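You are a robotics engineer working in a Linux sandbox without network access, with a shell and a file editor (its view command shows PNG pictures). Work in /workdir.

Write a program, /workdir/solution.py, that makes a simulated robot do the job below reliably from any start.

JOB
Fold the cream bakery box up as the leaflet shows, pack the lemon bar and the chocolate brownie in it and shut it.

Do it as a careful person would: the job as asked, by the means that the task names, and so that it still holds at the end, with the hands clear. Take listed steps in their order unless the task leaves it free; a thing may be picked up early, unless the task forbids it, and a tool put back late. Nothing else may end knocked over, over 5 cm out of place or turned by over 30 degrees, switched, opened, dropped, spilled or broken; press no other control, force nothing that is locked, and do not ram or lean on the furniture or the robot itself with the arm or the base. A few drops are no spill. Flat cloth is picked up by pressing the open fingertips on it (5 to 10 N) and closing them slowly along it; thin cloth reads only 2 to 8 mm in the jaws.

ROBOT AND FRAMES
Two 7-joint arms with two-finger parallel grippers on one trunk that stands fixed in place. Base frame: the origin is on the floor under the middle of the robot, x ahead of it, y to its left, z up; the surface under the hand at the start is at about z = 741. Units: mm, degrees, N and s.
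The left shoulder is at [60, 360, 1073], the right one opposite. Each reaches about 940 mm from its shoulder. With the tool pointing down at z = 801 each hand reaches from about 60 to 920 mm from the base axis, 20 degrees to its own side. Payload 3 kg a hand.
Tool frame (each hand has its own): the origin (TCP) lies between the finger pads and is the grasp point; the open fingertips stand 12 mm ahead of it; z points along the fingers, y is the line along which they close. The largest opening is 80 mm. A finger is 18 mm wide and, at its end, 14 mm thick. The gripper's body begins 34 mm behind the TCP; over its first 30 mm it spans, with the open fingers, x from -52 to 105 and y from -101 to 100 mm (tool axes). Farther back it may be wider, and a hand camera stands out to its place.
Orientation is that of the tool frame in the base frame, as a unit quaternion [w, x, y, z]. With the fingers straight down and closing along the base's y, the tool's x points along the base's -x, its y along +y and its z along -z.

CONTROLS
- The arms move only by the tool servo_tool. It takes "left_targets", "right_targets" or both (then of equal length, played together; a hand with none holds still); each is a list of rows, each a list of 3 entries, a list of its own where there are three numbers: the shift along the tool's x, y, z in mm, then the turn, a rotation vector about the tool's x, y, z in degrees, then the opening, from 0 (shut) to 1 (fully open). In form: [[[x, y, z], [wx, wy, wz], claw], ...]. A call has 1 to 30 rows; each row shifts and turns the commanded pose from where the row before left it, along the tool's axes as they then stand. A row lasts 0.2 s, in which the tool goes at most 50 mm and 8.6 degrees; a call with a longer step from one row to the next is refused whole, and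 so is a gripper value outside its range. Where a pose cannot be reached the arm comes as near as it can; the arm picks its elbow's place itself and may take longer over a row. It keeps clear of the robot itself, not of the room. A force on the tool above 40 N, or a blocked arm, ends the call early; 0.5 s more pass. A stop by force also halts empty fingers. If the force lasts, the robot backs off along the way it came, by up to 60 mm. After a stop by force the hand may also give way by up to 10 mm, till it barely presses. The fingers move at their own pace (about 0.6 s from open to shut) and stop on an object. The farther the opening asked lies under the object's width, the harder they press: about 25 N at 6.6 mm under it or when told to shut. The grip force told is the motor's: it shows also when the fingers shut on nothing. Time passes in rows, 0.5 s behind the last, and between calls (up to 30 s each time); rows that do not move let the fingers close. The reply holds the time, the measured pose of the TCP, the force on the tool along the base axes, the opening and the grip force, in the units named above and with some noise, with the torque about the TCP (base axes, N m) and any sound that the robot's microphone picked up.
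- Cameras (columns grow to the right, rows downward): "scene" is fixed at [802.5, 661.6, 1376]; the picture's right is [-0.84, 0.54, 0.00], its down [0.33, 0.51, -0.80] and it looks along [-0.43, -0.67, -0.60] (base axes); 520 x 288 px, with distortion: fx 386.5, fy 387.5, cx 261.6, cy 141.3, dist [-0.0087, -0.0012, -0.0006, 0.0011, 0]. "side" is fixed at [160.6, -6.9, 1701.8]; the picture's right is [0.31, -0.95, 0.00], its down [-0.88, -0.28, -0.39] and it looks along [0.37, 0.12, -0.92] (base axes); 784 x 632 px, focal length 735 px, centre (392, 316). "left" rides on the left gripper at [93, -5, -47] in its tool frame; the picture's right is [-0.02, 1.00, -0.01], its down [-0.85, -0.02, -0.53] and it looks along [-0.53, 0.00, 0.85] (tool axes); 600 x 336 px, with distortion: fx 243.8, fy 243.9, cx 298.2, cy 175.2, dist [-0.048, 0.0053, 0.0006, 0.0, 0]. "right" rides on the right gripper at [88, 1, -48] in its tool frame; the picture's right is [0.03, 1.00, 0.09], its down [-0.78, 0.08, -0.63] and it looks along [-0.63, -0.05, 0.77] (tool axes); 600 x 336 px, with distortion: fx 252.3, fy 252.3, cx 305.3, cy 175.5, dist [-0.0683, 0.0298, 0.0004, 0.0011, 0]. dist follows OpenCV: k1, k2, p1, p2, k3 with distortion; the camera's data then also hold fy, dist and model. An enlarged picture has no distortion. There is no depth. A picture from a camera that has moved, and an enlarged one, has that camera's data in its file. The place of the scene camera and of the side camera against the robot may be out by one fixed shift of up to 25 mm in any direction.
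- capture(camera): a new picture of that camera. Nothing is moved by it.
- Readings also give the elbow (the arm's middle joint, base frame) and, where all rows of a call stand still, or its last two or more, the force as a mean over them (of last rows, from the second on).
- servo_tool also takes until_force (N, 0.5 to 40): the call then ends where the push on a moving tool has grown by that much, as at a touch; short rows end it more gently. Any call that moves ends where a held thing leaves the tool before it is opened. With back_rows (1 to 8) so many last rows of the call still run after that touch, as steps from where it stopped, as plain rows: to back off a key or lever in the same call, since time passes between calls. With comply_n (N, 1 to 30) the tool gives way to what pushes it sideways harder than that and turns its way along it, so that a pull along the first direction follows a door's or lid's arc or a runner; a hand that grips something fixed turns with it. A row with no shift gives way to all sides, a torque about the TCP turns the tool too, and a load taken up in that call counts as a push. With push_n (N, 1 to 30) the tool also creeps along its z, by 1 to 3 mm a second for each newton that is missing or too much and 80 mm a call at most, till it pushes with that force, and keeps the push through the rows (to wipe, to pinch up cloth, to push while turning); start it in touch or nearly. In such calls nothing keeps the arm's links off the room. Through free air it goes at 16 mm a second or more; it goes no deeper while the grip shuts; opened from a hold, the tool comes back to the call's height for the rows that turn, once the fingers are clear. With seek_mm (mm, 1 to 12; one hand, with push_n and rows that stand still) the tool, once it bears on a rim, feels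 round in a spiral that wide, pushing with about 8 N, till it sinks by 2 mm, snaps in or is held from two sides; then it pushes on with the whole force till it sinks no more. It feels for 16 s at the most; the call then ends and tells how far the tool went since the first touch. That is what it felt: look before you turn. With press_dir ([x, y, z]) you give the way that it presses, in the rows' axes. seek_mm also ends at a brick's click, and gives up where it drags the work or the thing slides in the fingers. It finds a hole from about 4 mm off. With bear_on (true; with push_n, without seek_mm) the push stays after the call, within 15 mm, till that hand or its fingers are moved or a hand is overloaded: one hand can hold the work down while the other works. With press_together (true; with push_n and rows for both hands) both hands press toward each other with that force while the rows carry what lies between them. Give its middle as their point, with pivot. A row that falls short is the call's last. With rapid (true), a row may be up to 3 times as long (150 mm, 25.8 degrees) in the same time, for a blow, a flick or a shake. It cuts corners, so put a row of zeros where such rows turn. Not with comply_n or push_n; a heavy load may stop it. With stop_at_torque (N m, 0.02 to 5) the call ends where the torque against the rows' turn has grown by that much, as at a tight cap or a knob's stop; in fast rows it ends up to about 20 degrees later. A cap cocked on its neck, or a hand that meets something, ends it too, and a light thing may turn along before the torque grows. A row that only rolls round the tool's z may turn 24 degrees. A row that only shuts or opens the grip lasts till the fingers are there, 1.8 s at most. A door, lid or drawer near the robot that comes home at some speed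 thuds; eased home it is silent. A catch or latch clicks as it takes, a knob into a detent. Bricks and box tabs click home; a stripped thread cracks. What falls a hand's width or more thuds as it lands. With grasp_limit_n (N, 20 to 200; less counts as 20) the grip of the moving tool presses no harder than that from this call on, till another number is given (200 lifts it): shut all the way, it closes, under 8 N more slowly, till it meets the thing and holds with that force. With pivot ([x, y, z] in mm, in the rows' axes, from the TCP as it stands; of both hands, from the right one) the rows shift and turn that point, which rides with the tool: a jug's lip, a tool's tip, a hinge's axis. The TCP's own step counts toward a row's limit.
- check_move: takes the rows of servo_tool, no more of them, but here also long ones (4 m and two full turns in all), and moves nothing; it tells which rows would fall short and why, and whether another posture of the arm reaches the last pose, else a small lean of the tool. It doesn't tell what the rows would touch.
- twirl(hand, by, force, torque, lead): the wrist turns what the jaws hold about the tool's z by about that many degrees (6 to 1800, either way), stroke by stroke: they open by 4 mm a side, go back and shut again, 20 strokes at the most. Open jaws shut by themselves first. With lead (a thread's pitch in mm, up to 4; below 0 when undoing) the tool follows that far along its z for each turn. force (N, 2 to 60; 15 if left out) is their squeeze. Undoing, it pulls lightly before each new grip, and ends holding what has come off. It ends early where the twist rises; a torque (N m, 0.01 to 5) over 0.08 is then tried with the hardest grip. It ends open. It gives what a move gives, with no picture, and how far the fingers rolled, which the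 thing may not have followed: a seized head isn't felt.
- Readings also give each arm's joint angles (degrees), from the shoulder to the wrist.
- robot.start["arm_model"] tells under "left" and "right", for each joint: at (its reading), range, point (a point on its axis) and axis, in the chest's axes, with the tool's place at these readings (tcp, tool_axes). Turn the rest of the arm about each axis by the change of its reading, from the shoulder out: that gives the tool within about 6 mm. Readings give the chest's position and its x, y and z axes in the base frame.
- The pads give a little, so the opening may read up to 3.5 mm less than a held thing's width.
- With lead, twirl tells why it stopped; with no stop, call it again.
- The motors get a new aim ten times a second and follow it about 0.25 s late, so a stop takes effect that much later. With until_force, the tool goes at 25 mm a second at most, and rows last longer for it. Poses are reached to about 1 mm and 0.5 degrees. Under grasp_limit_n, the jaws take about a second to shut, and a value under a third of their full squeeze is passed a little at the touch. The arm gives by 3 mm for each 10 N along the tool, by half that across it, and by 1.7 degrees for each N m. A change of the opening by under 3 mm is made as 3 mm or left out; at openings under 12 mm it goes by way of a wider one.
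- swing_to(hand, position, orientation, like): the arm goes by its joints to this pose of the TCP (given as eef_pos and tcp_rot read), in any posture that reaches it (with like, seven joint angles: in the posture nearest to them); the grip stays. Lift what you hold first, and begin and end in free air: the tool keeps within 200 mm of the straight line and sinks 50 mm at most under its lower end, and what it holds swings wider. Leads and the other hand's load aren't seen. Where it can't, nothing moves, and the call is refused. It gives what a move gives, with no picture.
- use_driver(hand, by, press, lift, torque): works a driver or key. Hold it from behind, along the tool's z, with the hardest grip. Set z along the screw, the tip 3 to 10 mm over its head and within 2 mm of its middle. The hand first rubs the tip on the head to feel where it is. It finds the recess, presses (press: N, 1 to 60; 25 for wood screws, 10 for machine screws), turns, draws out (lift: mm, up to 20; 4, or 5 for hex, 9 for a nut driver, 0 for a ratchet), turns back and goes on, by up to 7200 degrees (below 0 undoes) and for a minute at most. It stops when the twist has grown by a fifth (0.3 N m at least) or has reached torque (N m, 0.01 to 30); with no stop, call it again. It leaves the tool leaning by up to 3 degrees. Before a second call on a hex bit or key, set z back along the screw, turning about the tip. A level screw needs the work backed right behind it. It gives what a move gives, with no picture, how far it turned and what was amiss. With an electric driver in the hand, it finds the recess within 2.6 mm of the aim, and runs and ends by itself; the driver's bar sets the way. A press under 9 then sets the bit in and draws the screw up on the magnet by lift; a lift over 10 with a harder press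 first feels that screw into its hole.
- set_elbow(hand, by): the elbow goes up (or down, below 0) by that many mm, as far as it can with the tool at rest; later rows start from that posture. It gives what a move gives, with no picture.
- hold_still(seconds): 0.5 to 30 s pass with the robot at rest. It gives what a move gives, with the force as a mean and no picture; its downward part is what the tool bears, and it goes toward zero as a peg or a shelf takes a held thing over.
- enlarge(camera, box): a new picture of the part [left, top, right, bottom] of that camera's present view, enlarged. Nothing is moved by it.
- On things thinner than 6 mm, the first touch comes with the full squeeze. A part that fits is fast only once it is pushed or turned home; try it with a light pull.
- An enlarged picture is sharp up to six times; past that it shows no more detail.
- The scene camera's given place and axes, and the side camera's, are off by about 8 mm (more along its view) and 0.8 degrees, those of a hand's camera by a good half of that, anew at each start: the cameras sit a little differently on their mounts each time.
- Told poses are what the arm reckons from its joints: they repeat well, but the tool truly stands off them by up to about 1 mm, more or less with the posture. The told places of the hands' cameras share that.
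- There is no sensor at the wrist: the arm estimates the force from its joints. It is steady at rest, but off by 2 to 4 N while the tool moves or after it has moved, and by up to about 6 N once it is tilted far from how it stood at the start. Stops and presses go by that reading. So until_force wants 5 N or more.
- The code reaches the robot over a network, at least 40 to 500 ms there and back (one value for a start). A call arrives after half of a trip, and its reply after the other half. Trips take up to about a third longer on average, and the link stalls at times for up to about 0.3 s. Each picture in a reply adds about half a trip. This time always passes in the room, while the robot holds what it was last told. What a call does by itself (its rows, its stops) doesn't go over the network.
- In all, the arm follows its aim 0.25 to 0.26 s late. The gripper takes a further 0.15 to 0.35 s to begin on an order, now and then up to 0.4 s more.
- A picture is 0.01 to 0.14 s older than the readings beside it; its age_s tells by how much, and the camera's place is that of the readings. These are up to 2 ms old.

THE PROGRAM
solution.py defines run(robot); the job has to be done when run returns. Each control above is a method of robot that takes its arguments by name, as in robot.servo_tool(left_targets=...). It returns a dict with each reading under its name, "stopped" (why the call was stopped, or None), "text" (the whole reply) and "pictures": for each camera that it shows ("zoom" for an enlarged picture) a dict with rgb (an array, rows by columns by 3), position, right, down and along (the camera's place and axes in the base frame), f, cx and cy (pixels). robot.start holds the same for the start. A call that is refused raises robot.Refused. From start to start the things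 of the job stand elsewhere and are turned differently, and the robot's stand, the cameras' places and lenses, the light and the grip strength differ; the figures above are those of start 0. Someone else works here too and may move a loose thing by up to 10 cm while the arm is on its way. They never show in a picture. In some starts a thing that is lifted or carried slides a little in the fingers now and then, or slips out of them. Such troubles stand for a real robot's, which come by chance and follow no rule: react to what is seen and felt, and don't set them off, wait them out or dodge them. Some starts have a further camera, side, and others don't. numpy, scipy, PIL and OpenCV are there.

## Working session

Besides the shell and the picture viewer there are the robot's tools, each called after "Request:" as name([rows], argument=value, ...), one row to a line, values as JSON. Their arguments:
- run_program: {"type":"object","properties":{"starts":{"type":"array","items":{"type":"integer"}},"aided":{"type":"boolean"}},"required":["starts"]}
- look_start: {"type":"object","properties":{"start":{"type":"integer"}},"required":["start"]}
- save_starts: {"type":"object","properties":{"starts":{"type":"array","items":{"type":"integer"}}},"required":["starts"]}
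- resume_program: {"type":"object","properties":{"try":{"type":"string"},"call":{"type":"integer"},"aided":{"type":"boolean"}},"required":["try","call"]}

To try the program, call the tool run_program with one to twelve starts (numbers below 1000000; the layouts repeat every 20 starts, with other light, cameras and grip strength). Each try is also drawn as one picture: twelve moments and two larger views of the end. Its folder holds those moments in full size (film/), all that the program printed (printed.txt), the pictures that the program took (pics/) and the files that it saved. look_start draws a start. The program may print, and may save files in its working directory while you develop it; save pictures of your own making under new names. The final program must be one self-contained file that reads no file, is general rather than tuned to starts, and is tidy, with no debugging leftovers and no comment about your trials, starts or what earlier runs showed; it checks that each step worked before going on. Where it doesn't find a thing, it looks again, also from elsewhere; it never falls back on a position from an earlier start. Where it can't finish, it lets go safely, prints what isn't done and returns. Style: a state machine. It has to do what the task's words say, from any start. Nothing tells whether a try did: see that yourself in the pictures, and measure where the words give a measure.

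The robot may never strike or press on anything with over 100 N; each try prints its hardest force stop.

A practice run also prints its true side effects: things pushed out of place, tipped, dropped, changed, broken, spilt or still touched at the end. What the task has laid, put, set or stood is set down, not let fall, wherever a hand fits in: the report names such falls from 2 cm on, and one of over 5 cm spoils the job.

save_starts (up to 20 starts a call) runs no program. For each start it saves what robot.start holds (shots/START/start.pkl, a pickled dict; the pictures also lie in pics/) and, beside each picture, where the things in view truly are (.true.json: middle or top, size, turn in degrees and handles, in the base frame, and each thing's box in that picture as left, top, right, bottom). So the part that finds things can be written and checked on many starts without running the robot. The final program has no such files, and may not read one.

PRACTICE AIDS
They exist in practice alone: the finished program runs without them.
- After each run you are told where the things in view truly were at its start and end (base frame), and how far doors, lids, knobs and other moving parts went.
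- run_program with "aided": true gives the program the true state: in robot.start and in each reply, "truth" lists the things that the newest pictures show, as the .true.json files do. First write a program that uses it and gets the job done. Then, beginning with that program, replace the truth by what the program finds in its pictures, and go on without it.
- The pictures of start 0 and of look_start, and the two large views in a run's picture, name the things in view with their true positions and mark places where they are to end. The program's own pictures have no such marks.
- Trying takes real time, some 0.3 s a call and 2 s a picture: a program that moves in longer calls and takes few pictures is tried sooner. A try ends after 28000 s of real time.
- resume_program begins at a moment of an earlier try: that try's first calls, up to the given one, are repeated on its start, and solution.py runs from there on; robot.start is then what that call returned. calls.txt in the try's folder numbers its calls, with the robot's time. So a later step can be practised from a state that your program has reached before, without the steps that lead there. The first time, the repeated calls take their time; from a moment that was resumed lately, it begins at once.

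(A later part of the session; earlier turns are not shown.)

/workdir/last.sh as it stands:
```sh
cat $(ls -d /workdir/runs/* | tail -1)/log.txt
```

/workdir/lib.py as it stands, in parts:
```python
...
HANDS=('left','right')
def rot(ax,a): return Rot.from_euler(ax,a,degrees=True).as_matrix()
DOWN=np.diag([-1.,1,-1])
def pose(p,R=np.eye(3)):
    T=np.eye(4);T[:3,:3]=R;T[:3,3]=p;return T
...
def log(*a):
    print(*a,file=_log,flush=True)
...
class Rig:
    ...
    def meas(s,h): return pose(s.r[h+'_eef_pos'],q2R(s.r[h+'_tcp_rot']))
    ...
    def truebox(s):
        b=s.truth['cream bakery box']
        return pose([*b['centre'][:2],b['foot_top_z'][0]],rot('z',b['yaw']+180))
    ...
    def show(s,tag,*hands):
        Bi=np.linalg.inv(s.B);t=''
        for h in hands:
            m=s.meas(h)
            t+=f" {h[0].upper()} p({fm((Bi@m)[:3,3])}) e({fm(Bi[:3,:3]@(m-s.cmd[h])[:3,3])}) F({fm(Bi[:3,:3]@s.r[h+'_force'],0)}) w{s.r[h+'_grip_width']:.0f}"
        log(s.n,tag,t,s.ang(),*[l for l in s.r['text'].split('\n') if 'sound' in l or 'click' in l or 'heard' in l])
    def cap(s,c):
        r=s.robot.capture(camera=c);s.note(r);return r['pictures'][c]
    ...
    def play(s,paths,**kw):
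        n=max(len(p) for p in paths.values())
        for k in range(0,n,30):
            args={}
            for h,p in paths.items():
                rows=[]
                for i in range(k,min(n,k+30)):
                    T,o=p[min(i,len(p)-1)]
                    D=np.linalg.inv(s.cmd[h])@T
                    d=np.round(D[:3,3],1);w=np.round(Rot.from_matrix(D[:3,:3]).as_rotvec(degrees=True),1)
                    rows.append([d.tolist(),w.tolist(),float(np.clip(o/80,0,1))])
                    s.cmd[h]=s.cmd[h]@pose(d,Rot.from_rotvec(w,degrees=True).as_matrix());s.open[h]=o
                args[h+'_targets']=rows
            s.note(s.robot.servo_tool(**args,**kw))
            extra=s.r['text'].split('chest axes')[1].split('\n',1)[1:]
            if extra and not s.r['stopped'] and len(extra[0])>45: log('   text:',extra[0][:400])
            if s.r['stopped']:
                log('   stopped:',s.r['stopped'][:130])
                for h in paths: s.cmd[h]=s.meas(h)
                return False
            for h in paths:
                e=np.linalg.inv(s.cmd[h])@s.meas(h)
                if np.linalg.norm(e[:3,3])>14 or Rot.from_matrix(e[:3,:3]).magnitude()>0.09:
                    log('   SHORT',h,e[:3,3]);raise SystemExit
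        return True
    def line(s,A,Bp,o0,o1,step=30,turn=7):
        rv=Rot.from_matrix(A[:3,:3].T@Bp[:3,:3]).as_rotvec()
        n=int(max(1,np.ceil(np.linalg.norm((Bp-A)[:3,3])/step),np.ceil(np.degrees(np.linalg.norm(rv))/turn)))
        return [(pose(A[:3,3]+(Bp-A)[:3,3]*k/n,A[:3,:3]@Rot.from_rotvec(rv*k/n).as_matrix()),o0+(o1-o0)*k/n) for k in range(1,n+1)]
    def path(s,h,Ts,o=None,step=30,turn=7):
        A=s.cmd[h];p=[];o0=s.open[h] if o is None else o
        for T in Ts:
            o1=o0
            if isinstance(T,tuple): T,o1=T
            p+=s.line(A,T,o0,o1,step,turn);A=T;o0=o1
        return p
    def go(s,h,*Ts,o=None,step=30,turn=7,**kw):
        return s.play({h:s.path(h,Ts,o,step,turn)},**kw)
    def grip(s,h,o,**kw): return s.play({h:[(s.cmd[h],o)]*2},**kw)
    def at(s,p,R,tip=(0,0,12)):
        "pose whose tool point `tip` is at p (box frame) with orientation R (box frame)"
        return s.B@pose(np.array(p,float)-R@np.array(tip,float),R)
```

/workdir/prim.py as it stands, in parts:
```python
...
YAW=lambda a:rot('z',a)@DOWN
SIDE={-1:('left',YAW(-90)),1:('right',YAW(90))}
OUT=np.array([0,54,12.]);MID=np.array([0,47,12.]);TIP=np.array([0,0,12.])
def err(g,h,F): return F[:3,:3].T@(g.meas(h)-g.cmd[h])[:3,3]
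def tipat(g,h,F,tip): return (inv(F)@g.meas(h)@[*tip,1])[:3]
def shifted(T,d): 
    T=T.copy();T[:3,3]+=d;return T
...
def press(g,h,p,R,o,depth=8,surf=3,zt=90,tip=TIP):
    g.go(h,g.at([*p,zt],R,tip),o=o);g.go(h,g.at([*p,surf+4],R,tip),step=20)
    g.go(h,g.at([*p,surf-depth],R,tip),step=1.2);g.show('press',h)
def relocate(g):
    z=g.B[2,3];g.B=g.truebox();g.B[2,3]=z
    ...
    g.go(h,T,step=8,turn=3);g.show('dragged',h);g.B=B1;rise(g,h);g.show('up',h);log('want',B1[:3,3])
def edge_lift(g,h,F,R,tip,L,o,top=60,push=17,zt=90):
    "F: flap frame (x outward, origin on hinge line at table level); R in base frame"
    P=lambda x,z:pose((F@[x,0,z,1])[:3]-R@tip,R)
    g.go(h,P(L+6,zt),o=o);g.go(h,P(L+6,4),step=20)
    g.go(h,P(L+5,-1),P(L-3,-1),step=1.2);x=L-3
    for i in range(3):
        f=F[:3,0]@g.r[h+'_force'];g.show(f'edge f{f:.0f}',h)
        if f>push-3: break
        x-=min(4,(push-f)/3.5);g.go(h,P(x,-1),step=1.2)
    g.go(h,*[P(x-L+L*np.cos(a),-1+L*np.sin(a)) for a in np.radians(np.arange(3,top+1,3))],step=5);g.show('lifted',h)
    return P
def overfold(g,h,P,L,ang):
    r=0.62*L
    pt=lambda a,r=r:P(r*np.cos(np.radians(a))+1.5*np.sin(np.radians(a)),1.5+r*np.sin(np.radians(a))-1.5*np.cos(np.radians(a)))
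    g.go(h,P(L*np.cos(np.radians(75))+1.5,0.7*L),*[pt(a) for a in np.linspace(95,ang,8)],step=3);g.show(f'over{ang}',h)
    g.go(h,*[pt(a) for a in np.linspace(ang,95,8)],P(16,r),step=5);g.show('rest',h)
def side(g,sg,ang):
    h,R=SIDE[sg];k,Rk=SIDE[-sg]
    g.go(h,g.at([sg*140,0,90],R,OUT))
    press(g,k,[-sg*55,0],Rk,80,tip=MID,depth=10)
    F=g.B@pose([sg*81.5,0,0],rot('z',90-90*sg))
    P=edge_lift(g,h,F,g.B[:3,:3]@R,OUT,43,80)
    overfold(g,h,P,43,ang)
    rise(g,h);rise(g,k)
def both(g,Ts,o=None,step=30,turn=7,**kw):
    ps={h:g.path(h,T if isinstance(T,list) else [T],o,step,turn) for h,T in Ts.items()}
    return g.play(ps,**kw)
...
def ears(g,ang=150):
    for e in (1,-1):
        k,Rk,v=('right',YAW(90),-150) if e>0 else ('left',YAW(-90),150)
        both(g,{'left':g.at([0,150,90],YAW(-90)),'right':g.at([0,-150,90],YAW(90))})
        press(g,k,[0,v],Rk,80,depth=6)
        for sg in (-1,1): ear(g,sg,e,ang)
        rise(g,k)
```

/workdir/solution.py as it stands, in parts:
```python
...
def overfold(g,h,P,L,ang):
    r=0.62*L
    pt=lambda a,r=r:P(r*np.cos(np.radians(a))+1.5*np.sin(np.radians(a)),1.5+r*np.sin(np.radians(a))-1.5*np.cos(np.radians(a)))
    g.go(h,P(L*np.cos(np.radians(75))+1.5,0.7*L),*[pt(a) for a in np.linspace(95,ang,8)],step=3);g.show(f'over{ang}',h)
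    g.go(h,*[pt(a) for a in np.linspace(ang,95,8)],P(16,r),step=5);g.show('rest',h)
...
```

```bash
cd /workdir && ./last.sh
```

```text
4 press  L p(-0.2,60.1,15.8) e(-0.2,0.0,4.8) F(-4,5,10) w80 R p(0.2,-199.6,15.0) e(0.3,0.4,4.0) F(-4,0,11) w80  box(472,-193,736,6,t0)
5 dragged  L p(0.3,59.8,15.8) e(0.4,-0.3,4.8) F(-4,4,11) w80 R p(1.6,-199.5,15.3) e(1.5,0.5,4.3) F(5,1,9) w80  box(466,-211,736,-8,t0)
6 up   box(466,-211,737,-8,t0)
want [ 464.5 -214.8  735. ]
11 press  R p(102.4,-0.6,13.7) e(0.4,-0.5,8.7) F(-5,-2,21) w80  box(466,-211,736,-8,t0)
14 edge f6  L p(-178.0,-0.4,12.8) e(-2.5,-0.4,1.8) F(-6,1,2) w79  box(466,-211,736,-8,t0)
15 edge f10  L p(-176.2,-0.1,12.8) e(-3.9,-0.1,1.8) F(-10,1,3) w79  box(468,-212,736,-8,t0)
16 edge f13  L p(-175.6,-0.4,12.8) e(-5.5,-0.5,1.8) F(-13,4,7) w78  box(468,-212,736,-8,t0)
18 lifted  L p(-151.0,-0.2,49.6) e(-3.4,-0.2,1.4) F(-9,2,5) w79 Ls=1 Rs=60 box(472,-212,736,-8,t0)
19 over150  L p(-112.6,-0.8,32.6) e(0.6,-0.8,4.5) F(-2,-1,8) w80 Ls=1 Rs=134 box(472,-212,736,-8,t0)
20 rest  L p(-152.3,0.2,38.6) e(-0.9,0.2,-0.0) F(-2,0,-1) w80 Ls=1 Rs=69 box(472,-212,736,-8,t0)
27 press  L p(-101.7,-1.0,14.4) e(0.3,-1.0,9.4) F(-6,6,18) w80 Ls=1 Rs=69 box(470,-212,736,-7,t0)
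30 edge f9  R p(178.3,0.2,12.3) e(2.8,0.2,1.3) F(9,0,-1) w79 Ls=1 Rs=69 box(470,-212,736,-7,t0)
   stopped: stopped in row 2 (left hand): the force on the tool passed its limit at 40 N (the readings are from after the stop); the commanded
31 edge f0  R p(176.4,0.4,12.4) e(0.0,0.0,0.0) F(0,0,-1) w80 Ls=1 Rs=69 box(467,-212,737,-7,t0)
32 edge f4  R p(171.2,-0.2,12.4) e(2.0,-0.2,1.4) F(4,-1,2) w80 Ls=1 Rs=69 box(462,-212,736,-7,t0)
34 lifted  R p(144.5,-0.3,48.3) e(0.6,-0.3,0.1) F(-0,-1,-1) w80 Rs=69 box(456,-212,737,-6,t0)
35 over150  R p(113.6,0.1,28.1) e(0.4,0.1,-0.0) F(1,-0,-0) w80 Rs=69 box(456,-212,737,-6,t0)
36 rest  R p(152.0,-0.1,39.0) e(0.5,-0.2,0.3) F(-2,0,-2) w80 Rs=69 box(456,-212,736,-6,t0)
   SHORT left [-113.8  -71.3   -9.5]
```

```bash
cd /workdir
sed -n 28,34p runs/018_start10/calls.txt | cut -c1-600; ls runs/018_start10 | grep -v state | head; cat runs/018_start10/printed.txt | head
```

```text
28 58.6 s servo_tool
29 60.4 s servo_tool
30 63.5 s servo_tool
31 65.0 s servo_tool
32 67.2 s servo_tool
33 68.8 s servo_tool
34 73.6 s servo_tool
calls.txt
film
film.png
log.txt
pics
printed.txt
solution.py
```

View /workdir/runs/018_start10/film.png

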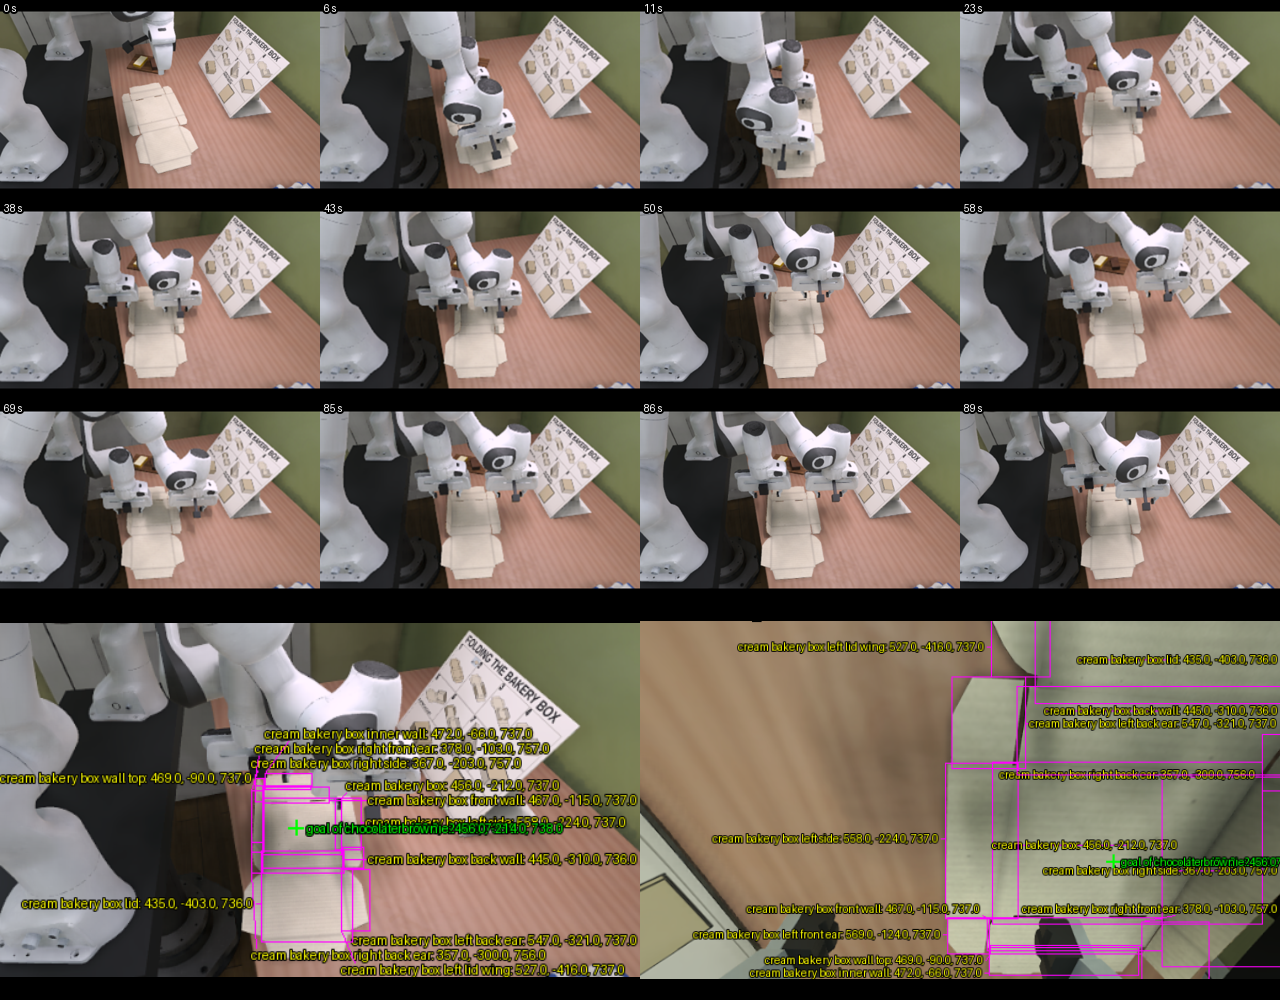

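```bash
cd /workdir && cat >> prim.py <<'E'
def park(g,z=110):
    g.go('left',g.at([-30,210,z],YAW(-90)));g.go('right',g.at([30,-210,z],YAW(90)))
def pair(g,v,hinge,L,ang,sq=3,lean=6,z0=0.8):
    def P(x,z,t=0):
        return {SIDE[sg][0]:g.at([sg*(hinge+x),v,z],rot('y',-sg*t)@SIDE[sg][1],OUT) for sg in (-1,1)}
    def run_(pts,**kw):
        Ps=[P(*p) for p in pts];return both(g,{h:[p[h] for p in Ps] for h in HANDS},o=80,**kw)
    g.go('right',P(L+10,100,lean)['right'],o=80);g.go('left',P(L+10,100,lean)['left'],o=80)
    run_([(L+10,6,lean)],step=20);run_([(L+8,z0,lean)],step=1.5);g.show('down',*HANDS)
    run_([(L-sq,z0,lean)],step=1.5);g.show('squeezed',*HANDS)
    arc=lambda A:[(L*np.cos(np.radians(a))-sq,z0+L*np.sin(np.radians(a)),lean*np.clip((50-a)/30,0,1)) for a in A]
    run_(arc([2,4,6,8,10,13,16]),step=5);g.show('16',*HANDS)
    run_(arc(range(20,61,4)),step=5);g.show('60',*HANDS)
    r=0.62*L
    pt=lambda a:(r*np.cos(np.radians(a))+1.5*np.sin(np.radians(a)),1.5+r*np.sin(np.radians(a))-1.5*np.cos(np.radians(a)))
    run_([(L*np.cos(np.radians(75))+1.5,0.75*L),pt(95)],step=3);g.show('95',*HANDS)
    run_([pt(a) for a in np.linspace(95,ang,8)[1:]],step=3);g.show('over',*HANDS)
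    run_([pt(a) for a in np.linspace(ang,95,5)[1:]]+[(24,r)],step=6);g.show('rest',*HANDS)
    run_([(24,100)],step=20)
E
python3 - <<'E'
s=open('/workdir/prim.py').read()
s=s.replace("""        both(g,{'left':g.at([0,150,90],YAW(-90)),'right':g.at([0,-150,90],YAW(90))})\n""","        park(g)\n").replace("press(g,k,[0,v],Rk,80,depth=6)","press(g,k,[0,v],Rk,80,depth=4)")
open('/workdir/prim.py','w').write(s)
E
cat > e6.py <<'E'
def run(robot):
    g=Rig(robot);g.B=g.truebox()
    g.cap('scene')
    park(g)
    pair(g,0,81.5,43.1,150);g.cap('scene');relocate(g)
    g.cap('left');g.cap('right');g.cap('scene')
    ears(g);park(g)
    g.cap('left');g.cap('right');g.cap('scene');g.show('end')
E
cat lib.py prim.py e6.py > solution.py
```

```text
(no output)
```

Request:
run_program(starts=[10], aided=true)

```text
start 10: the program ran to its end; ended at 125 s after 63 calls; force stops 0; side effects: none; picture: runs/019_start10/film.png
truly, at the start (base frame, mm): cream bakery box middle [472.0, -193.0, 736.0], turned -174.0 degrees; lemon bar middle [460.0, 151.0, 758.0], turned 55.0 degrees; cream bakery box inside top [472.0, -195.0, 738.0], turned -174.0 degrees; chocolate brownie middle [536.0, 123.0, 758.0], turned -91.0 degrees; serving board middle [506.0, 153.0, 740.0], turned -116.0 degrees; cream bakery box back wall middle [481.0, -291.0, 736.0], turned to -0.0 degrees (shut 90.0, open 0.0); cream bakery box left back ear middle [584.0, -281.0, 736.0], turned to 0.0 degrees (shut 90.0, open 0.0); cream bakery box left side middle [574.0, -183.0, 736.0], turned to 0.0 degrees (shut 90.0, open 0.0); cream bakery box right back ear middle [379.0, -301.0, 736.0], turned to 0.0 degrees (shut 90.0, open 0.0); cream bakery box right side middle [369.0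, -203.0, 736.0], turned to 0.0 degrees (shut 90.0, open 0.0); cream bakery box lid middle [490.0, -384.0, 736.0], turned to 0.0 degrees (shut 90.0, open 0.0); cream bakery box left lid wing middle [583.0, -378.0, 736.0], turned to 0.0 degrees (shut 90.0, open 0.0); cream bakery box front wall middle [462.0, -96.0, 736.0], turned to -0.0 degrees (shut 90.0, open 0.0); cream bakery box right lid wing middle [398.0, -396.0, 736.0], turned to 0.0 degrees (shut 90.0, open 0.0); cream bakery box wall top middle [460.0, -71.0, 736.0], turned to -0.0 degrees (shut 90.0, open 0.0); cream bakery box left front ear middle [565.0, -84.0, 736.0], turned to -0.0 degrees (shut 90.0, open 0.0)
truly, at the end (base frame, mm): cream bakery box middle [453.0, -199.0, 737.0], turned -176.0 degrees; lemon bar middle [460.0, 151.0, 758.0], turned 55.0 degrees; cream bakery box inside top [453.0, -201.0, 738.0], turned -176.0 degrees; chocolate brownie middle [536.0, 123.0, 758.0], turned -91.0 degrees; cream bakery box lid middle [467.0, -390.0, 737.0], turned to 0.0 degrees (shut 90.0, open 0.0); cream bakery box left lid wing middle [561.0, -385.0, 737.0], turned to 0.0 degrees (shut 90.0, open 0.0); cream bakery box inner wall middle [441.0, -52.0, 737.0], turned to 0.0 degrees (shut 90.0, open 0.0); cream bakery box lid flap middle [474.0, -478.0, 737.0], turned to 0.1 degrees (shut 90.0, open 0.0); cream bakery box wall top middle [443.0, -76.0, 737.0], turned to -0.0 degrees (shut 90.0, open 0.0); cream bakery box back wall middle [460.0, -297.0, 737.0], turned to -0.0 degrees (shut 90.0, open 0.0); cream bakery box front wall middle [445.0, -101.0, 737.0], turned to -0.0 degrees (shut 90.0, open 0.0); cream bakery box right lid wing middle [375.0, -400.0, 737.0], turned to 0.6 degrees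 (shut 90.0, open 0.0); cream bakery box right front ear middle [342.0, -107.0, 737.0], turned to 0.6 degrees (shut 90.0, open 0.0); cream bakery box left back ear middle [563.0, -288.0, 737.0], turned to 0.6 degrees (shut 90.0, open 0.0); cream bakery box right back ear middle [358.0, -304.0, 737.0], turned to 1.0 degrees (shut 90.0, open 0.0); serving board middle [506.0, 153.0, 740.0], turned -116.0 degrees
truly, parts that move: cream bakery box back wall turns from 90 (shut) to 0 (open) degrees: -0 at the start, -0.7 to -0 on the way, -0 at the end; cream bakery box left back ear turns from 90 (shut) to 0 (open) degrees: 0 at the start, 0 to 0.6 on the way, 0.6 at the end; cream bakery box left side turns from 90 (shut) to 0 (open) degrees: 0 at the start, -0.2 to 0 on the way, -0 at the end; cream bakery box right back ear turns from 90 (shut) to 0 (open) degrees: 0 at the start, 0 to 1 on the way, 1 at the end; cream bakery box right side turns from 90 (shut) to 0 (open) degrees: 0 at the start, 0 to 0.2 on the way, 0.2 at the end; cream bakery box lid turns from 90 (shut) to 0 (open) degrees: 0 at the start, 0 to 0.1 on the way, 0 at the end; cream bakery box left lid wing turns from 90 (shut) to 0 (open) degrees: 0 at the start, 0 to 0 on the way, 0 at the end; cream bakery box front wall turns from 90 (shut) to 0 (open) degrees: -0 at the start, -0 to 0.3 on the way, -0 at the end
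```

```bash
cd /workdir && ./last.sh
```

```text
7 down  L p(-185.2,-0.2,19.0) e(-0.2,-0.2,0.6) F(-1,-0,-1) w80 R p(185.1,0.4,17.9) e(0.0,0.4,-0.5) F(0,-1,0) w80  box(472,-193,736,6,t0)
8 squeezed  L p(-176.5,-0.3,18.5) e(-2.4,-0.3,0.2) F(-6,-0,0) w79 R p(175.5,-0.2,18.9) e(1.5,-0.1,0.6) F(5,-1,-1) w79  box(472,-193,737,6,t0)
9 16  L p(-176.3,-0.8,28.9) e(-3.9,-0.8,-1.3) F(-8,1,-2) w79 R p(175.0,-0.1,30.6) e(2.7,-0.1,0.4) F(5,0,-2) w79 B=-1 box(471,-194,748,6,t0)
10 60  L p(-153.9,0.2,50.4) e(0.1,0.2,0.3) F(0,1,-1) w80 R p(154.2,0.2,49.9) e(0.1,0.2,-0.2) F(-0,-1,-1) w80 Lfe=1 Rfe=1 Lbe=1 Rbe=1 Rw=1 box(452,-198,737,4,t0)
11 95  L p(-134.9,-0.2,40.5) e(-0.2,-0.2,0.2) F(-0,1,-0) w80 R p(134.4,0.4,40.6) e(-0.3,0.4,0.4) F(0,1,-1) w80 Lfe=1 Rfe=1 Lbe=1 Rbe=1 Rw=1 box(452,-198,737,4,t0)
12 over  L p(-113.8,-0.1,28.3) e(-0.8,-0.1,0.1) F(-1,0,0) w80 R p(113.4,0.1,28.5) e(0.3,0.2,0.3) F(1,-0,-0) w80 Lfe=1 Rfe=1 Lbe=1 Rbe=1 Rw=1 box(452,-198,737,4,t0)
13 rest  L p(-159.9,0.0,38.6) e(-0.4,0.0,-0.1) F(1,-1,-1) w80 R p(159.8,-0.3,38.3) e(0.4,-0.3,-0.4) F(-3,-0,-1) w80 Lfe=1 Rfe=1 Lbe=1 Rbe=1 Rw=1 box(452,-198,737,4,t0)
23 press  R p(0.5,-149.8,15.1) e(0.4,0.2,4.1) F(-4,0,11) w80 Rfe=1 Lbe=1 Rbe=1 Rw=1 box(453,-198,737,4,t0)
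26 ear45  L p(-84.1,107.7,29.9) e(-0.3,0.5,-0.1) F(-1,-0,0) w0 Rfe=1 Lbe=1 Rbe=1 Rw=1 box(453,-198,737,4,t0)
27 ear90  L p(-56.9,84.0,30.6) e(-0.6,0.0,0.6) F(-1,0,-0) w0 Rfe=1 Lbe=1 Rbe=1 Rw=1 box(453,-198,737,4,t0)
28 ear150  L p(-55.8,56.6,30.5) e(-0.2,0.1,0.5) F(-1,2,-0) w0 Rfe=1 Lbe=1 Rbe=1 Rw=1 box(453,-198,737,4,t0)
30 ear rest  L p(-78.3,104.9,102.2) e(-0.7,0.4,0.2) F(-1,-0,-0) w0 Rfe=1 Lbe=1 Rbe=1 Rw=1 box(453,-198,737,4,t0)
33 ear45  L p(83.4,107.3,30.5) e(-0.4,0.1,0.5) F(0,1,-1) w0 Lfe=1 Lbe=1 Rbe=1 Rw=1 box(453,-198,737,4,t0)
34 ear90  L p(55.6,84.1,30.0) e(-0.7,0.2,0.0) F(0,-0,0) w0 Lfe=1 Lbe=1 Rbe=1 Rw=1 box(453,-198,737,4,t0)
35 ear150  L p(54.7,57.0,30.3) e(-0.9,0.5,0.3) F(-1,-0,0) w0 Lfe=1 Lbe=1 Rbe=1 Rw=1 box(453,-198,737,4,t0)
37 ear rest  L p(77.0,104.5,101.8) e(-0.6,-0.1,-0.2) F(-2,1,-1) w0 Lfe=1 Lbe=1 Rbe=1 Rw=1 box(453,-198,737,4,t0)
43 press  L p(-0.1,149.9,15.8) e(-0.1,-0.1,4.8) F(-4,5,12) w80 Lfe=1 Rfe=1 Lbe=1 Rw=1 box(453,-199,737,4,t0)
46 ear45  R p(-84.1,-107.6,30.5) e(-0.2,-0.3,0.5) F(-1,-0,-1) w0 Lfe=1 Rfe=1 Lbe=1 Rbe=1 Rw=1 box(453,-199,737,4,t0)
47 ear90  R p(-55.7,-83.5,30.5) e(0.7,0.4,0.5) F(-1,-1,-1) w0 Lfe=1 Rfe=1 Lbe=1 Rbe=1 Rw=1 box(453,-199,737,4,t0)
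48 ear150  R p(-55.7,-56.2,30.2) e(0.0,0.4,0.2) F(-1,-1,-1) w0 Lfe=1 Rfe=1 Lbe=1 Rbe=1 Rw=1 box(453,-199,737,4,t0)
50 ear rest  R p(-78.2,-104.5,101.8) e(-0.6,0.0,-0.2) F(-0,-0,-2) w0 Lfe=1 Rfe=1 Lbe=1 Rbe=1 Rw=1 box(453,-199,737,4,t0)
53 ear45  R p(83.6,-107.9,30.2) e(-0.3,-0.6,0.2) F(1,1,0) w0 Lfe=1 Rfe=1 Lbe=1 Rbe=1 box(453,-199,737,4,t0)
54 ear90  R p(56.3,-83.5,30.3) e(-0.0,0.5,0.3) F(0,-2,-0) w0 Lfe=1 Rfe=1 Lbe=1 Rbe=1 box(453,-199,737,4,t0)
55 ear150  R p(55.9,-56.7,30.3) e(0.3,-0.1,0.3) F(-1,-1,-1) w0 Lfe=1 Rfe=1 Lbe=1 Rbe=1 box(453,-199,737,4,t0)
57 ear rest  R p(77.4,-104.1,102.2) e(-0.2,0.4,0.2) F(-0,0,-1) w0 Lfe=1 Rfe=1 Lbe=1 Rbe=1 box(453,-199,737,4,t0)
63 end  Rfe=1 Lbe=1 Rbe=1 Rw=1 box(453,-199,737,4,t0)
```

```bash
cd /workdir
python3 - <<'E'
s=open('/workdir/prim.py').read()
a=s.index('def edge_lift');b=s.index('def overfold')
s=s[:a]+'''def edge_lift(g,h,F,R,tip,L,o,top=60,zt=90):
    "F: flap frame (x outward, origin on hinge line at table level); R in base frame"
    F=F.copy()
    P=lambda x,z:pose((F@[x,0,z,1])[:3]-R@tip,R)
    g.go(h,P(L+6,zt),o=o);g.go(h,P(L+6,4),step=20)
    g.go(h,P(L+5,-0.5),P(L-4,-0.5),step=1.2)
    for i in range(3):
        e=err(g,h,F)[0];g.show(f'edge e{e:.1f}',h)
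        if e>3.3: break
        g.go(h,shifted(g.cmd[h],-F[:3,0]*(5-e)),step=1.2)
    e=err(g,h,F)[0]
    F[:3,3]+=F[:3,0]*(tipat(g,h,F,tip)[0]+0.5-L)
    g.go(h,*[P(L*np.cos(np.radians(a))-np.interp(a,[12,24],[e+0.7,2]),-0.5+L*np.sin(np.radians(a))) for a in np.arange(3,top+1,3)],step=5);g.show('lifted',h)
    return P
'''+s[b:]
a=s.index('def pair');s=s[:a]
s=s.replace("tip=MID,depth=10","tip=MID,depth=8")
open('/workdir/prim.py','w').write(s)
E
cat > e6.py <<'E'
def run(robot):
    g=Rig(robot);g.B=g.truebox()
    g.cap('scene')
    park(g)
    g.go('right',g.at([140,0,110],YAW(90),OUT))
    side(g,-1,158);g.cap('scene');relocate(g)
    side(g,1,158);g.cap('scene');relocate(g)
    g.cap('left');g.cap('right');g.cap('scene')
    ears(g);park(g)
    g.cap('left');g.cap('right');g.cap('scene');g.show('end')
E
cat lib.py prim.py e6.py > solution.py
```

```text
(no output)
```

Request:
run_program(starts=[10], aided=true)

```text
start 10: the program ran to its end; ended at 162 s after 80 calls; force stops 1, the hardest at 45 N; side effects: none; picture: runs/020_start10/film.png
truly, at the start (base frame, mm): cream bakery box middle [472.0, -193.0, 736.0], turned -174.0 degrees; lemon bar middle [460.0, 151.0, 758.0], turned 55.0 degrees; cream bakery box inside top [472.0, -195.0, 738.0], turned -174.0 degrees; chocolate brownie middle [536.0, 123.0, 758.0], turned -91.0 degrees; serving board middle [506.0, 153.0, 740.0], turned -116.0 degrees; cream bakery box back wall middle [481.0, -291.0, 736.0], turned to -0.0 degrees (shut 90.0, open 0.0); cream bakery box left back ear middle [584.0, -281.0, 736.0], turned to 0.0 degrees (shut 90.0, open 0.0); cream bakery box left side middle [574.0, -183.0, 736.0], turned to 0.0 degrees (shut 90.0, open 0.0);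 cream bakery box right back ear middle [379.0, -301.0, 736.0], turned to 0.0 degrees (shut 90.0, open 0.0); cream bakery box right side middle [369.0, -203.0, 736.0], turned to 0.0 degrees (shut 90.0, open 0.0); cream bakery box lid middle [490.0, -384.0, 736.0], turned to 0.0 degrees (shut 90.0, open 0.0); cream bakery box left lid wing middle [583.0, -378.0, 736.0], turned to 0.0 degrees (shut 90.0, open 0.0); cream bakery box front wall middle [462.0, -96.0, 736.0], turned to -0.0 degrees (shut 90.0, open 0.0); cream bakery box right lid wing middle [398.0, -396.0, 736.0], turned to 0.0 degrees (shut 90.0, open 0.0); cream bakery box wall top middle [460.0, -71.0, 736.0], turned to -0.0 degrees (shut 90.0, open 0.0); cream bakery box left front ear middle [565.0, -84.0, 736.0], turned to -0.0 degrees (shut 90.0, open 0.0)
truly, at the end (base frame, mm): cream bakery box middle [411.0, -219.0, 737.0], turned -172.0 degrees; lemon bar middle [460.0, 151.0, 758.0], turned 55.0 degrees; cream bakery box inside top [411.0, -221.0, 738.0], turned -172.0 degrees; chocolate brownie middle [536.0, 123.0, 758.0], turned -91.0 degrees; cream bakery box left lid wing middle [532.0, -397.0, 737.0], turned to 0.2 degrees (shut 90.0, open 0.0); cream bakery box left back ear middle [511.0, -303.0, 757.0], turned to 1.4 degrees (shut 90.0, open 0.0); cream bakery box lid middle [439.0, -408.0, 737.0], turned to 0.0 degrees (shut 90.0, open 0.0); cream bakery box inner wall middle [389.0, -73.0, 737.0], turned to 0.9 degrees (shut 90.0, open 0.0); cream bakery box lid flap middle [452.0, -496.0, 737.0], turned to 0.1 degrees (shut 90.0, open 0.0); cream bakery box wall top middle [393.0, -97.0, 737.0], turned to 0.6 degrees (shut 90.0, open 0.0); cream bakery box left front ear middle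 [475.0, -109.0, 759.0], turned to 16.6 degrees (shut 90.0, open 0.0); cream bakery box back wall middle [426.0, -316.0, 737.0], turned to -0.0 degrees (shut 90.0, open 0.0); cream bakery box front wall middle [397.0, -122.0, 736.0], turned to 0.0 degrees (shut 90.0, open 0.0); serving board middle [506.0, 153.0, 740.0], turned -116.0 degrees; cream bakery box right lid wing middle [347.0, -425.0, 737.0], turned to 0.2 degrees (shut 90.0, open 0.0); cream bakery box left side middle [497.0, -206.0, 757.0], turned to 74.3 degrees (shut 90.0, open 0.0)
truly, parts that move: cream bakery box back wall turns from 90 (shut) to 0 (open) degrees: -0 at the start, -0.8 to 1.4 on the way, -0 at the end; cream bakery box left back ear turns from 90 (shut) to 0 (open) degrees: 0 at the start, -9.3 to 8.6 on the way, 1.4 at the end; cream bakery box left side turns from 90 (shut) to 0 (open) degrees: 0 at the start, 0 to 139.6 on the way, 74.3 at the end; cream bakery box right back ear turns from 90 (shut) to 0 (open) degrees: 0 at the start, 0 to 0.5 on the way, 0.5 at the end; cream bakery box right side turns from 90 (shut) to 0 (open) degrees: 0 at the start, 0 to 14 on the way, 14 at the end; cream bakery box lid turns from 90 (shut) to 0 (open) degrees: 0 at the start, -0.1 to 0 on the way, 0 at the end; cream bakery box left lid wing turns from 90 (shut) to 0 (open) degrees: 0 at the start, 0 to 0.2 on the way, 0.2 at the end; cream bakery box front wall turns from 90 (shut) to 0 (open) degrees: -0 at the start, -6.2 to 0.7 on the way, 0 at the end
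```

```bash
cd /workdir && ./last.sh
```

```text
8 press  R p(102.4,0.1,13.9) e(0.3,0.1,6.9) F(-3,-1,16) w80  box(472,-193,736,6,t0)
11 edge e3.3  L p(-177.9,0.1,12.8) e(-3.3,0.1,1.3) F(-8,1,3) w79  box(472,-193,736,6,t0)
12 lifted  L p(-155.2,0.4,49.3) e(-0.3,0.4,0.6) F(-1,1,0) w80 Ls=1 Rs=14 F=1 box(475,-193,736,6,t0)
13 over158  L p(-111.7,0.7,24.3) e(-0.5,0.7,-0.5) F(-1,-0,-0) w80 Ls=1 Rs=14 F=1 box(475,-193,736,6,t0)
14 rest  L p(-151.9,0.2,39.1) e(-0.5,0.2,0.5) F(-1,0,-1) w80 Ls=1 Rs=14 F=1 box(475,-193,736,6,t0)
21 press  L p(-101.8,-0.6,14.8) e(0.2,-0.6,7.8) F(-4,6,15) w80 Ls=1 Rs=14 F=1 box(474,-193,736,6,t0)
24 edge e2.9  R p(177.3,-0.2,12.3) e(2.9,-0.2,0.8) F(9,1,-0) w79 Ls=1 Rs=14 F=1 box(473,-194,736,6,t0)
25 edge e2.9  R p(175.3,-0.7,12.6) e(2.9,-0.7,1.1) F(9,0,-0) w79 Ls=2 Rs=14 box(471,-195,736,6,t0)
26 edge e4.1  R p(174.4,-0.5,13.2) e(4.1,-0.5,1.7) F(12,1,-1) w78 Ls=2 Rs=14 box(471,-195,736,6,t0)
27 lifted  R p(152.5,-0.3,49.2) e(0.9,-0.4,0.5) F(5,-1,-1) w79 Ls=62 Rs=14 F=1 box(471,-195,736,6,t0)
28 over158  R p(110.7,0.4,31.8) e(2.8,0.4,7.0) F(3,-2,13) w80 Ls=140 Rs=14 Lfe=-9 Lbe=-9 box(471,-195,736,6,t0)
29 rest  R p(147.9,0.3,38.5) e(-0.1,0.3,-0.1) F(-1,-1,-1) w80 Ls=74 Rs=14 Lfe=-1 Lbe=-1 box(471,-195,736,6,t0)
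40 press  R p(0.6,-149.8,15.1) e(0.7,0.2,4.1) F(-3,1,10) w80 Ls=74 Lbe=-1 box(472,-194,737,6,t0)
43 ear45  L p(-84.4,107.7,30.3) e(-0.6,0.4,0.3) F(-1,1,-1) w0 Rs=14 Lbe=-1 box(472,-194,737,6,t0)
44 ear90  L p(-56.7,84.6,30.5) e(-0.4,0.6,0.5) F(-1,-0,-1) w0 Rs=14 Lbe=-1 box(472,-194,737,6,t0)
45 ear150  L p(-55.8,56.8,30.3) e(-0.2,0.3,0.3) F(-1,0,-1) w0 Rs=14 Lbe=-1 box(472,-194,737,6,t0)
47 ear rest  L p(-78.3,105.0,102.0) e(-0.7,0.4,-0.0) F(-1,0,-1) w0 Rs=14 Lbe=-1 box(472,-194,737,6,t0)
50 ear45  L p(84.2,108.6,30.5) e(0.4,1.3,0.5) F(2,3,0) w0 Ls=102 Lfe=16 Lbe=-1 F=-2 I=1 box(471,-194,737,6,t1)
51 ear90  L p(58.8,87.8,32.6) e(2.5,3.8,2.6) F(3,12,7) w0 Ls=100 Lfe=38 Lbe=-1 F=-6 T=4 I=1 B=1 box(459,-210,738,11,t1)
52 ear150  L p(56.5,59.7,31.8) e(0.9,3.1,1.8) F(0,11,6) w0 Ls=99 Lfe=19 Lbe=-1 F=-1 T=1 I=1 box(450,-229,737,14,t0)
54 ear rest  L p(76.9,104.7,101.5) e(-0.7,0.2,-0.5) F(-2,1,-1) w0 Ls=74 Lfe=17 Lbe=-1 T=1 I=1 box(446,-228,737,16,t0)
60 press  L p(0.3,149.6,12.7) e(0.4,-0.4,1.7) F(-1,2,4) w80 Ls=74 Lfe=17 Lbe=-1 T=1 I=1 box(446,-228,737,16,t0)
63 ear45  R p(-83.6,-107.4,30.1) e(0.2,-0.1,0.1) F(-2,-1,-0) w0 Ls=74 Rs=14 Lfe=17 Lbe=-1 T=1 I=1 box(446,-228,737,16,t0)
64 ear90  R p(-56.5,-83.4,30.0) e(-0.2,0.5,0.0) F(-1,-1,-0) w0 Ls=74 Rs=14 Lfe=17 Lbe=-1 T=1 I=1 box(446,-228,737,16,t0)
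65 ear150  R p(-55.2,-56.3,30.2) e(0.4,0.2,0.2) F(0,-2,0) w0 Ls=74 Rs=14 Lfe=17 Lbe=-1 T=1 I=1 box(446,-228,737,16,t0)
67 ear rest  R p(-78.3,-104.5,101.7) e(-0.6,0.0,-0.3) F(-0,1,-2) w0 Ls=74 Rs=14 Lfe=17 Lbe=-1 T=1 I=1 box(446,-228,737,16,t0)
70 ear45  R p(84.0,-107.5,29.8) e(0.1,-0.2,-0.2) F(0,-1,-1) w0 Ls=74 Lfe=17 Lbe=2 T=1 I=1 box(434,-228,737,14,t0)
71 ear90  R p(60.3,-92.6,33.2) e(3.9,-8.6,3.2) F(8,-22,5) w0 Ls=95 Lfe=17 Lbe=9 T=1 I=1 B=-1 box(429,-221,737,14,t0)
   stopped: stopped in row 5 (right hand): the force on the tool passed its limit at 45 N (the readings are from after the stop); the commande
72 ear150  R p(58.3,-86.2,34.9) e(0.0,0.0,0.0) F(-1,-0,-0) w0 Ls=81 Lfe=17 Lbe=1 T=1 I=1 box(420,-217,737,11,t0)
74 ear rest  R p(77.4,-105.3,101.9) e(-0.2,-0.7,-0.1) F(-0,1,-1) w0 Ls=74 Rs=14 Lfe=17 Lbe=1 T=1 I=1 box(411,-219,737,8,t0)
80 end  Ls=74 Lfe=17 Lbe=1 T=1 I=1 box(411,-219,737,8,t0)
```

```bash
cd /workdir
cat > prim.py <<'E'
inv=np.linalg.inv
YAW=lambda a:rot('z',a)@DOWN
SIDE={-1:('left',YAW(-90)),1:('right',YAW(90))}
OUT=np.array([0,54,12.]);MID=np.array([0,47,12.]);TIP=np.array([0,0,12.])
sin=lambda a:np.sin(np.radians(a));cos=lambda a:np.cos(np.radians(a))
def err(g,h,F): return F[:3,:3].T@(g.meas(h)-g.cmd[h])[:3,3]
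def tipat(g,h,F,tip): return (inv(F)@g.meas(h)@[*tip,1])[:3]
def shifted(T,d): 
    T=T.copy();T[:3,3]+=d;return T
def rise(g,h,z=90):
    T=g.cmd[h].copy();T[2,3]=g.B[2,3]+12+z;g.go(h,T,step=20)
def press(g,h,p,R,o,depth=8,surf=3,zt=90,tip=TIP):
    p1=g.path(h,[g.at([*p,zt],R,tip),g.at([*p,surf+4],R,tip)],o=o,step=25)
    g.play({h:p1+p1[-1:]*2+g.line(p1[-1][0],g.at([*p,surf-depth],R,tip),o,o,1.2)})
def relocate(g):
    z=g.B[2,3];g.B=g.truebox();g.B[2,3]=z
def park(g,z=110):
    g.go('left',g.at([-30,210,z],YAW(-90)));g.go('right',g.at([30,-210,z],YAW(90)))
def both(g,Ts,o=None,step=30,turn=7,**kw):
    ps={h:g.path(h,T if isinstance(T,list) else [T],o,step,turn) for h,T in Ts.items()}
    return g.play(ps,**kw)
def edge_lift(g,h,F,R,tip,L,o,height=14,zt=90):
    "F: flap frame (x outward, origin on hinge line at table level); R in base frame"
    F=F.copy()
    P=lambda x,z:pose((F@[x,0,z,1])[:3]-R@tip,R)
    g.go(h,P(L+6,zt),P(L+6,4),o=o,step=25)
    g.go(h,P(L+5,-0.5),P(L-4,-0.5),step=1.2)
    for i in range(3):
        e=err(g,h,F)[0];g.show(f'edge e{e:.1f}',h)
        if e>2.5: break
        g.go(h,shifted(g.cmd[h],-F[:3,0]*(4.5-e)),step=1.2)
    x=(inv(F)@g.cmd[h]@[*tip,1])[0]
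    g.go(h,*[P(x-L+np.sqrt(L*L-z*z)-z/height,z-0.5) for z in np.linspace(0,height,8)[1:]],step=5);g.show('lifted',h)
    F[:3,3]+=F[:3,0]*(tipat(g,h,F,tip)[0]+0.3-np.sqrt(L*L-height**2));log('   hinge',tipat(g,h,g.truebox(),tip),(inv(g.truebox())@F)[:3,3])
    return P,F
def overfold(g,h,P,L,ang):
    r=0.62*L
    pt=lambda a:P(r*cos(a)+1.5*sin(a),1.5+r*sin(a)-1.5*cos(a))
    g.go(h,P(L+2,13),P(L+2,2),*[P(L*cos(a)-3,max(2,L*sin(a)-10)) for a in range(14,66,6)],step=4);g.show('60',h)
    g.go(h,*[pt(a) for a in np.linspace(90,ang,8)],step=3);g.show(f'over{ang}',h)
    g.go(h,*[pt(a) for a in np.linspace(ang,95,8)],P(20,r),step=8);g.show('rest',h)
def side(g,sg,ang,v=0,hinge=81.5,L=43.1):
    h,R=SIDE[sg];k,Rk=SIDE[-sg]
    g.go(h,g.at([sg*(hinge+L+6),v,90],R,OUT))
    press(g,k,[-sg*55,v],Rk,80,tip=MID,depth=8)
    F=g.B@pose([sg*hinge,v,0],rot('z',90-90*sg))
    P,F=edge_lift(g,h,F,g.B[:3,:3]@R,OUT,L,80)
    overfold(g,h,P,L,ang)
    rise(g,h);rise(g,k)
def ear(g,sg,e,pinch=15,z=12):
    h,R=SIDE[-e];r=47 if e>0 else 41
    def P(x,y,o,z=z):
        "x: pad of the inner finger (inward), y: its near side"
        return g.at([sg*(81.5-x+o/2),e*(73.5+y+9),z],R),o
    g.go(h,P(-44,r,70,90),P(-44,r,70),o=70,step=25)
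    g.go(h,P(-25,r,70),*[P(r*sin(a)-14,r*cos(a)+1.5*sin(a),70) for a in range(0,46,15)],step=6);g.show('ear45',h)
    g.go(h,*[P(r*sin(a)-14,r*cos(a)+1.5*sin(a),70) for a in range(60,91,15)],P(27,-15,70),step=6);g.show('ear120',h)
    g.go(h,P(27,-20,40),step=4);g.go(h,P(20,-33,24),P(pinch-1.5,-38,pinch),step=2.5);g.show('pinch',h)
    g.go(h,P(27,-15,55),P(27,15,60),P(27,15,60,90),step=15);g.show('ear rest',h)
def ears(g):
    for e in (1,-1):
        k,Rk=SIDE[e]
        park(g)
        press(g,k,[0,-150*e],Rk,80,depth=8)
        for sg in (-1,1): ear(g,sg,e)
        rise(g,k);relocate(g)
def front(g):
    h='left';L=91.5
    g.go(h,g.at([0,200,110],YAW(0)),o=0)
    press(g,'right',[0,0],YAW(90),80,depth=8)
    P,F=edge_lift(g,h,g.B@pose([0,76.5,0],rot('z',90)),g.B[:3,:3]@YAW(0),np.array([0,-14,12.]),L,0,height=18)
    g.go(h,P(L+3,17),P(L+3,3),step=4);g.show('seat',h)
    rise(g,'right');press(g,'right',[0,-135],YAW(90),80,depth=8)
    g.go(h,*[P(L*cos(a)-4,max(3,L*sin(a)-14)) for a in range(10,41,5)],step=6);g.show('f40',h)
    g.go(h,*[P(L*cos(a)-4,L*sin(a)-14-(a-40)*0.2) for a in range(45,66,5)],step=6);g.show('f65',h)
    def Q(x,z,o,t):
        "x,z: pad edge of the inner finger"
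        R=F[:3,:3]@rot('y',t)@rot('z',-90)@DOWN
        return pose((F@[x,0,z,1])[:3]-R@[0,-o/2,12],R),o
    for q in [(60,60,40,20),(15,60,40,20),(-5,54,40,20),(-18,48,40,20),(-35,45,40,20),(-32,36,36,10),(-25,26,28,0),(-15,20,17,0)]:
        g.go(h,Q(*q),step=4,turn=3);g.show(str(q),h)
    g.go(h,Q(-10.5,18,12,0),step=2);g.grip(h,6);g.show('shut',h);log(g.r['text'][-200:])
    g.grip(h,40);g.show('open',h);rise(g,h);rise(g,'right')
E
cat > e6.py <<'E'
def run(robot):
    g=Rig(robot);g.B=g.truebox()
    g.cap('scene')
    park(g)
    g.go('right',g.at([140,0,110],YAW(90),OUT))
    side(g,-1,158);relocate(g)
    side(g,1,158);g.cap('scene');relocate(g)
    ears(g);park(g)
    g.cap('left');g.cap('right');g.cap('scene');g.show('end')
    front(g)
    g.cap('left');g.cap('right');g.cap('scene');g.show('end')
E
sed -i "s/                for h in paths: s.cmd\[h\]=s.meas(h)\n                return False/XX/" lib.py
python3 - <<'E'
s=open('/workdir/lib.py').read()
s=s.replace("""                for h in paths: s.cmd[h]=s.meas(h)
                return False""","""                for h in HANDS: s.cmd[h]=s.meas(h)
                if 'until_force' not in kw: s.show('at stop',*HANDS);raise SystemExit
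                return False""")
open('/workdir/lib.py','w').write(s)
E
cat lib.py prim.py e6.py > solution.py
```

```text
(no output)
```

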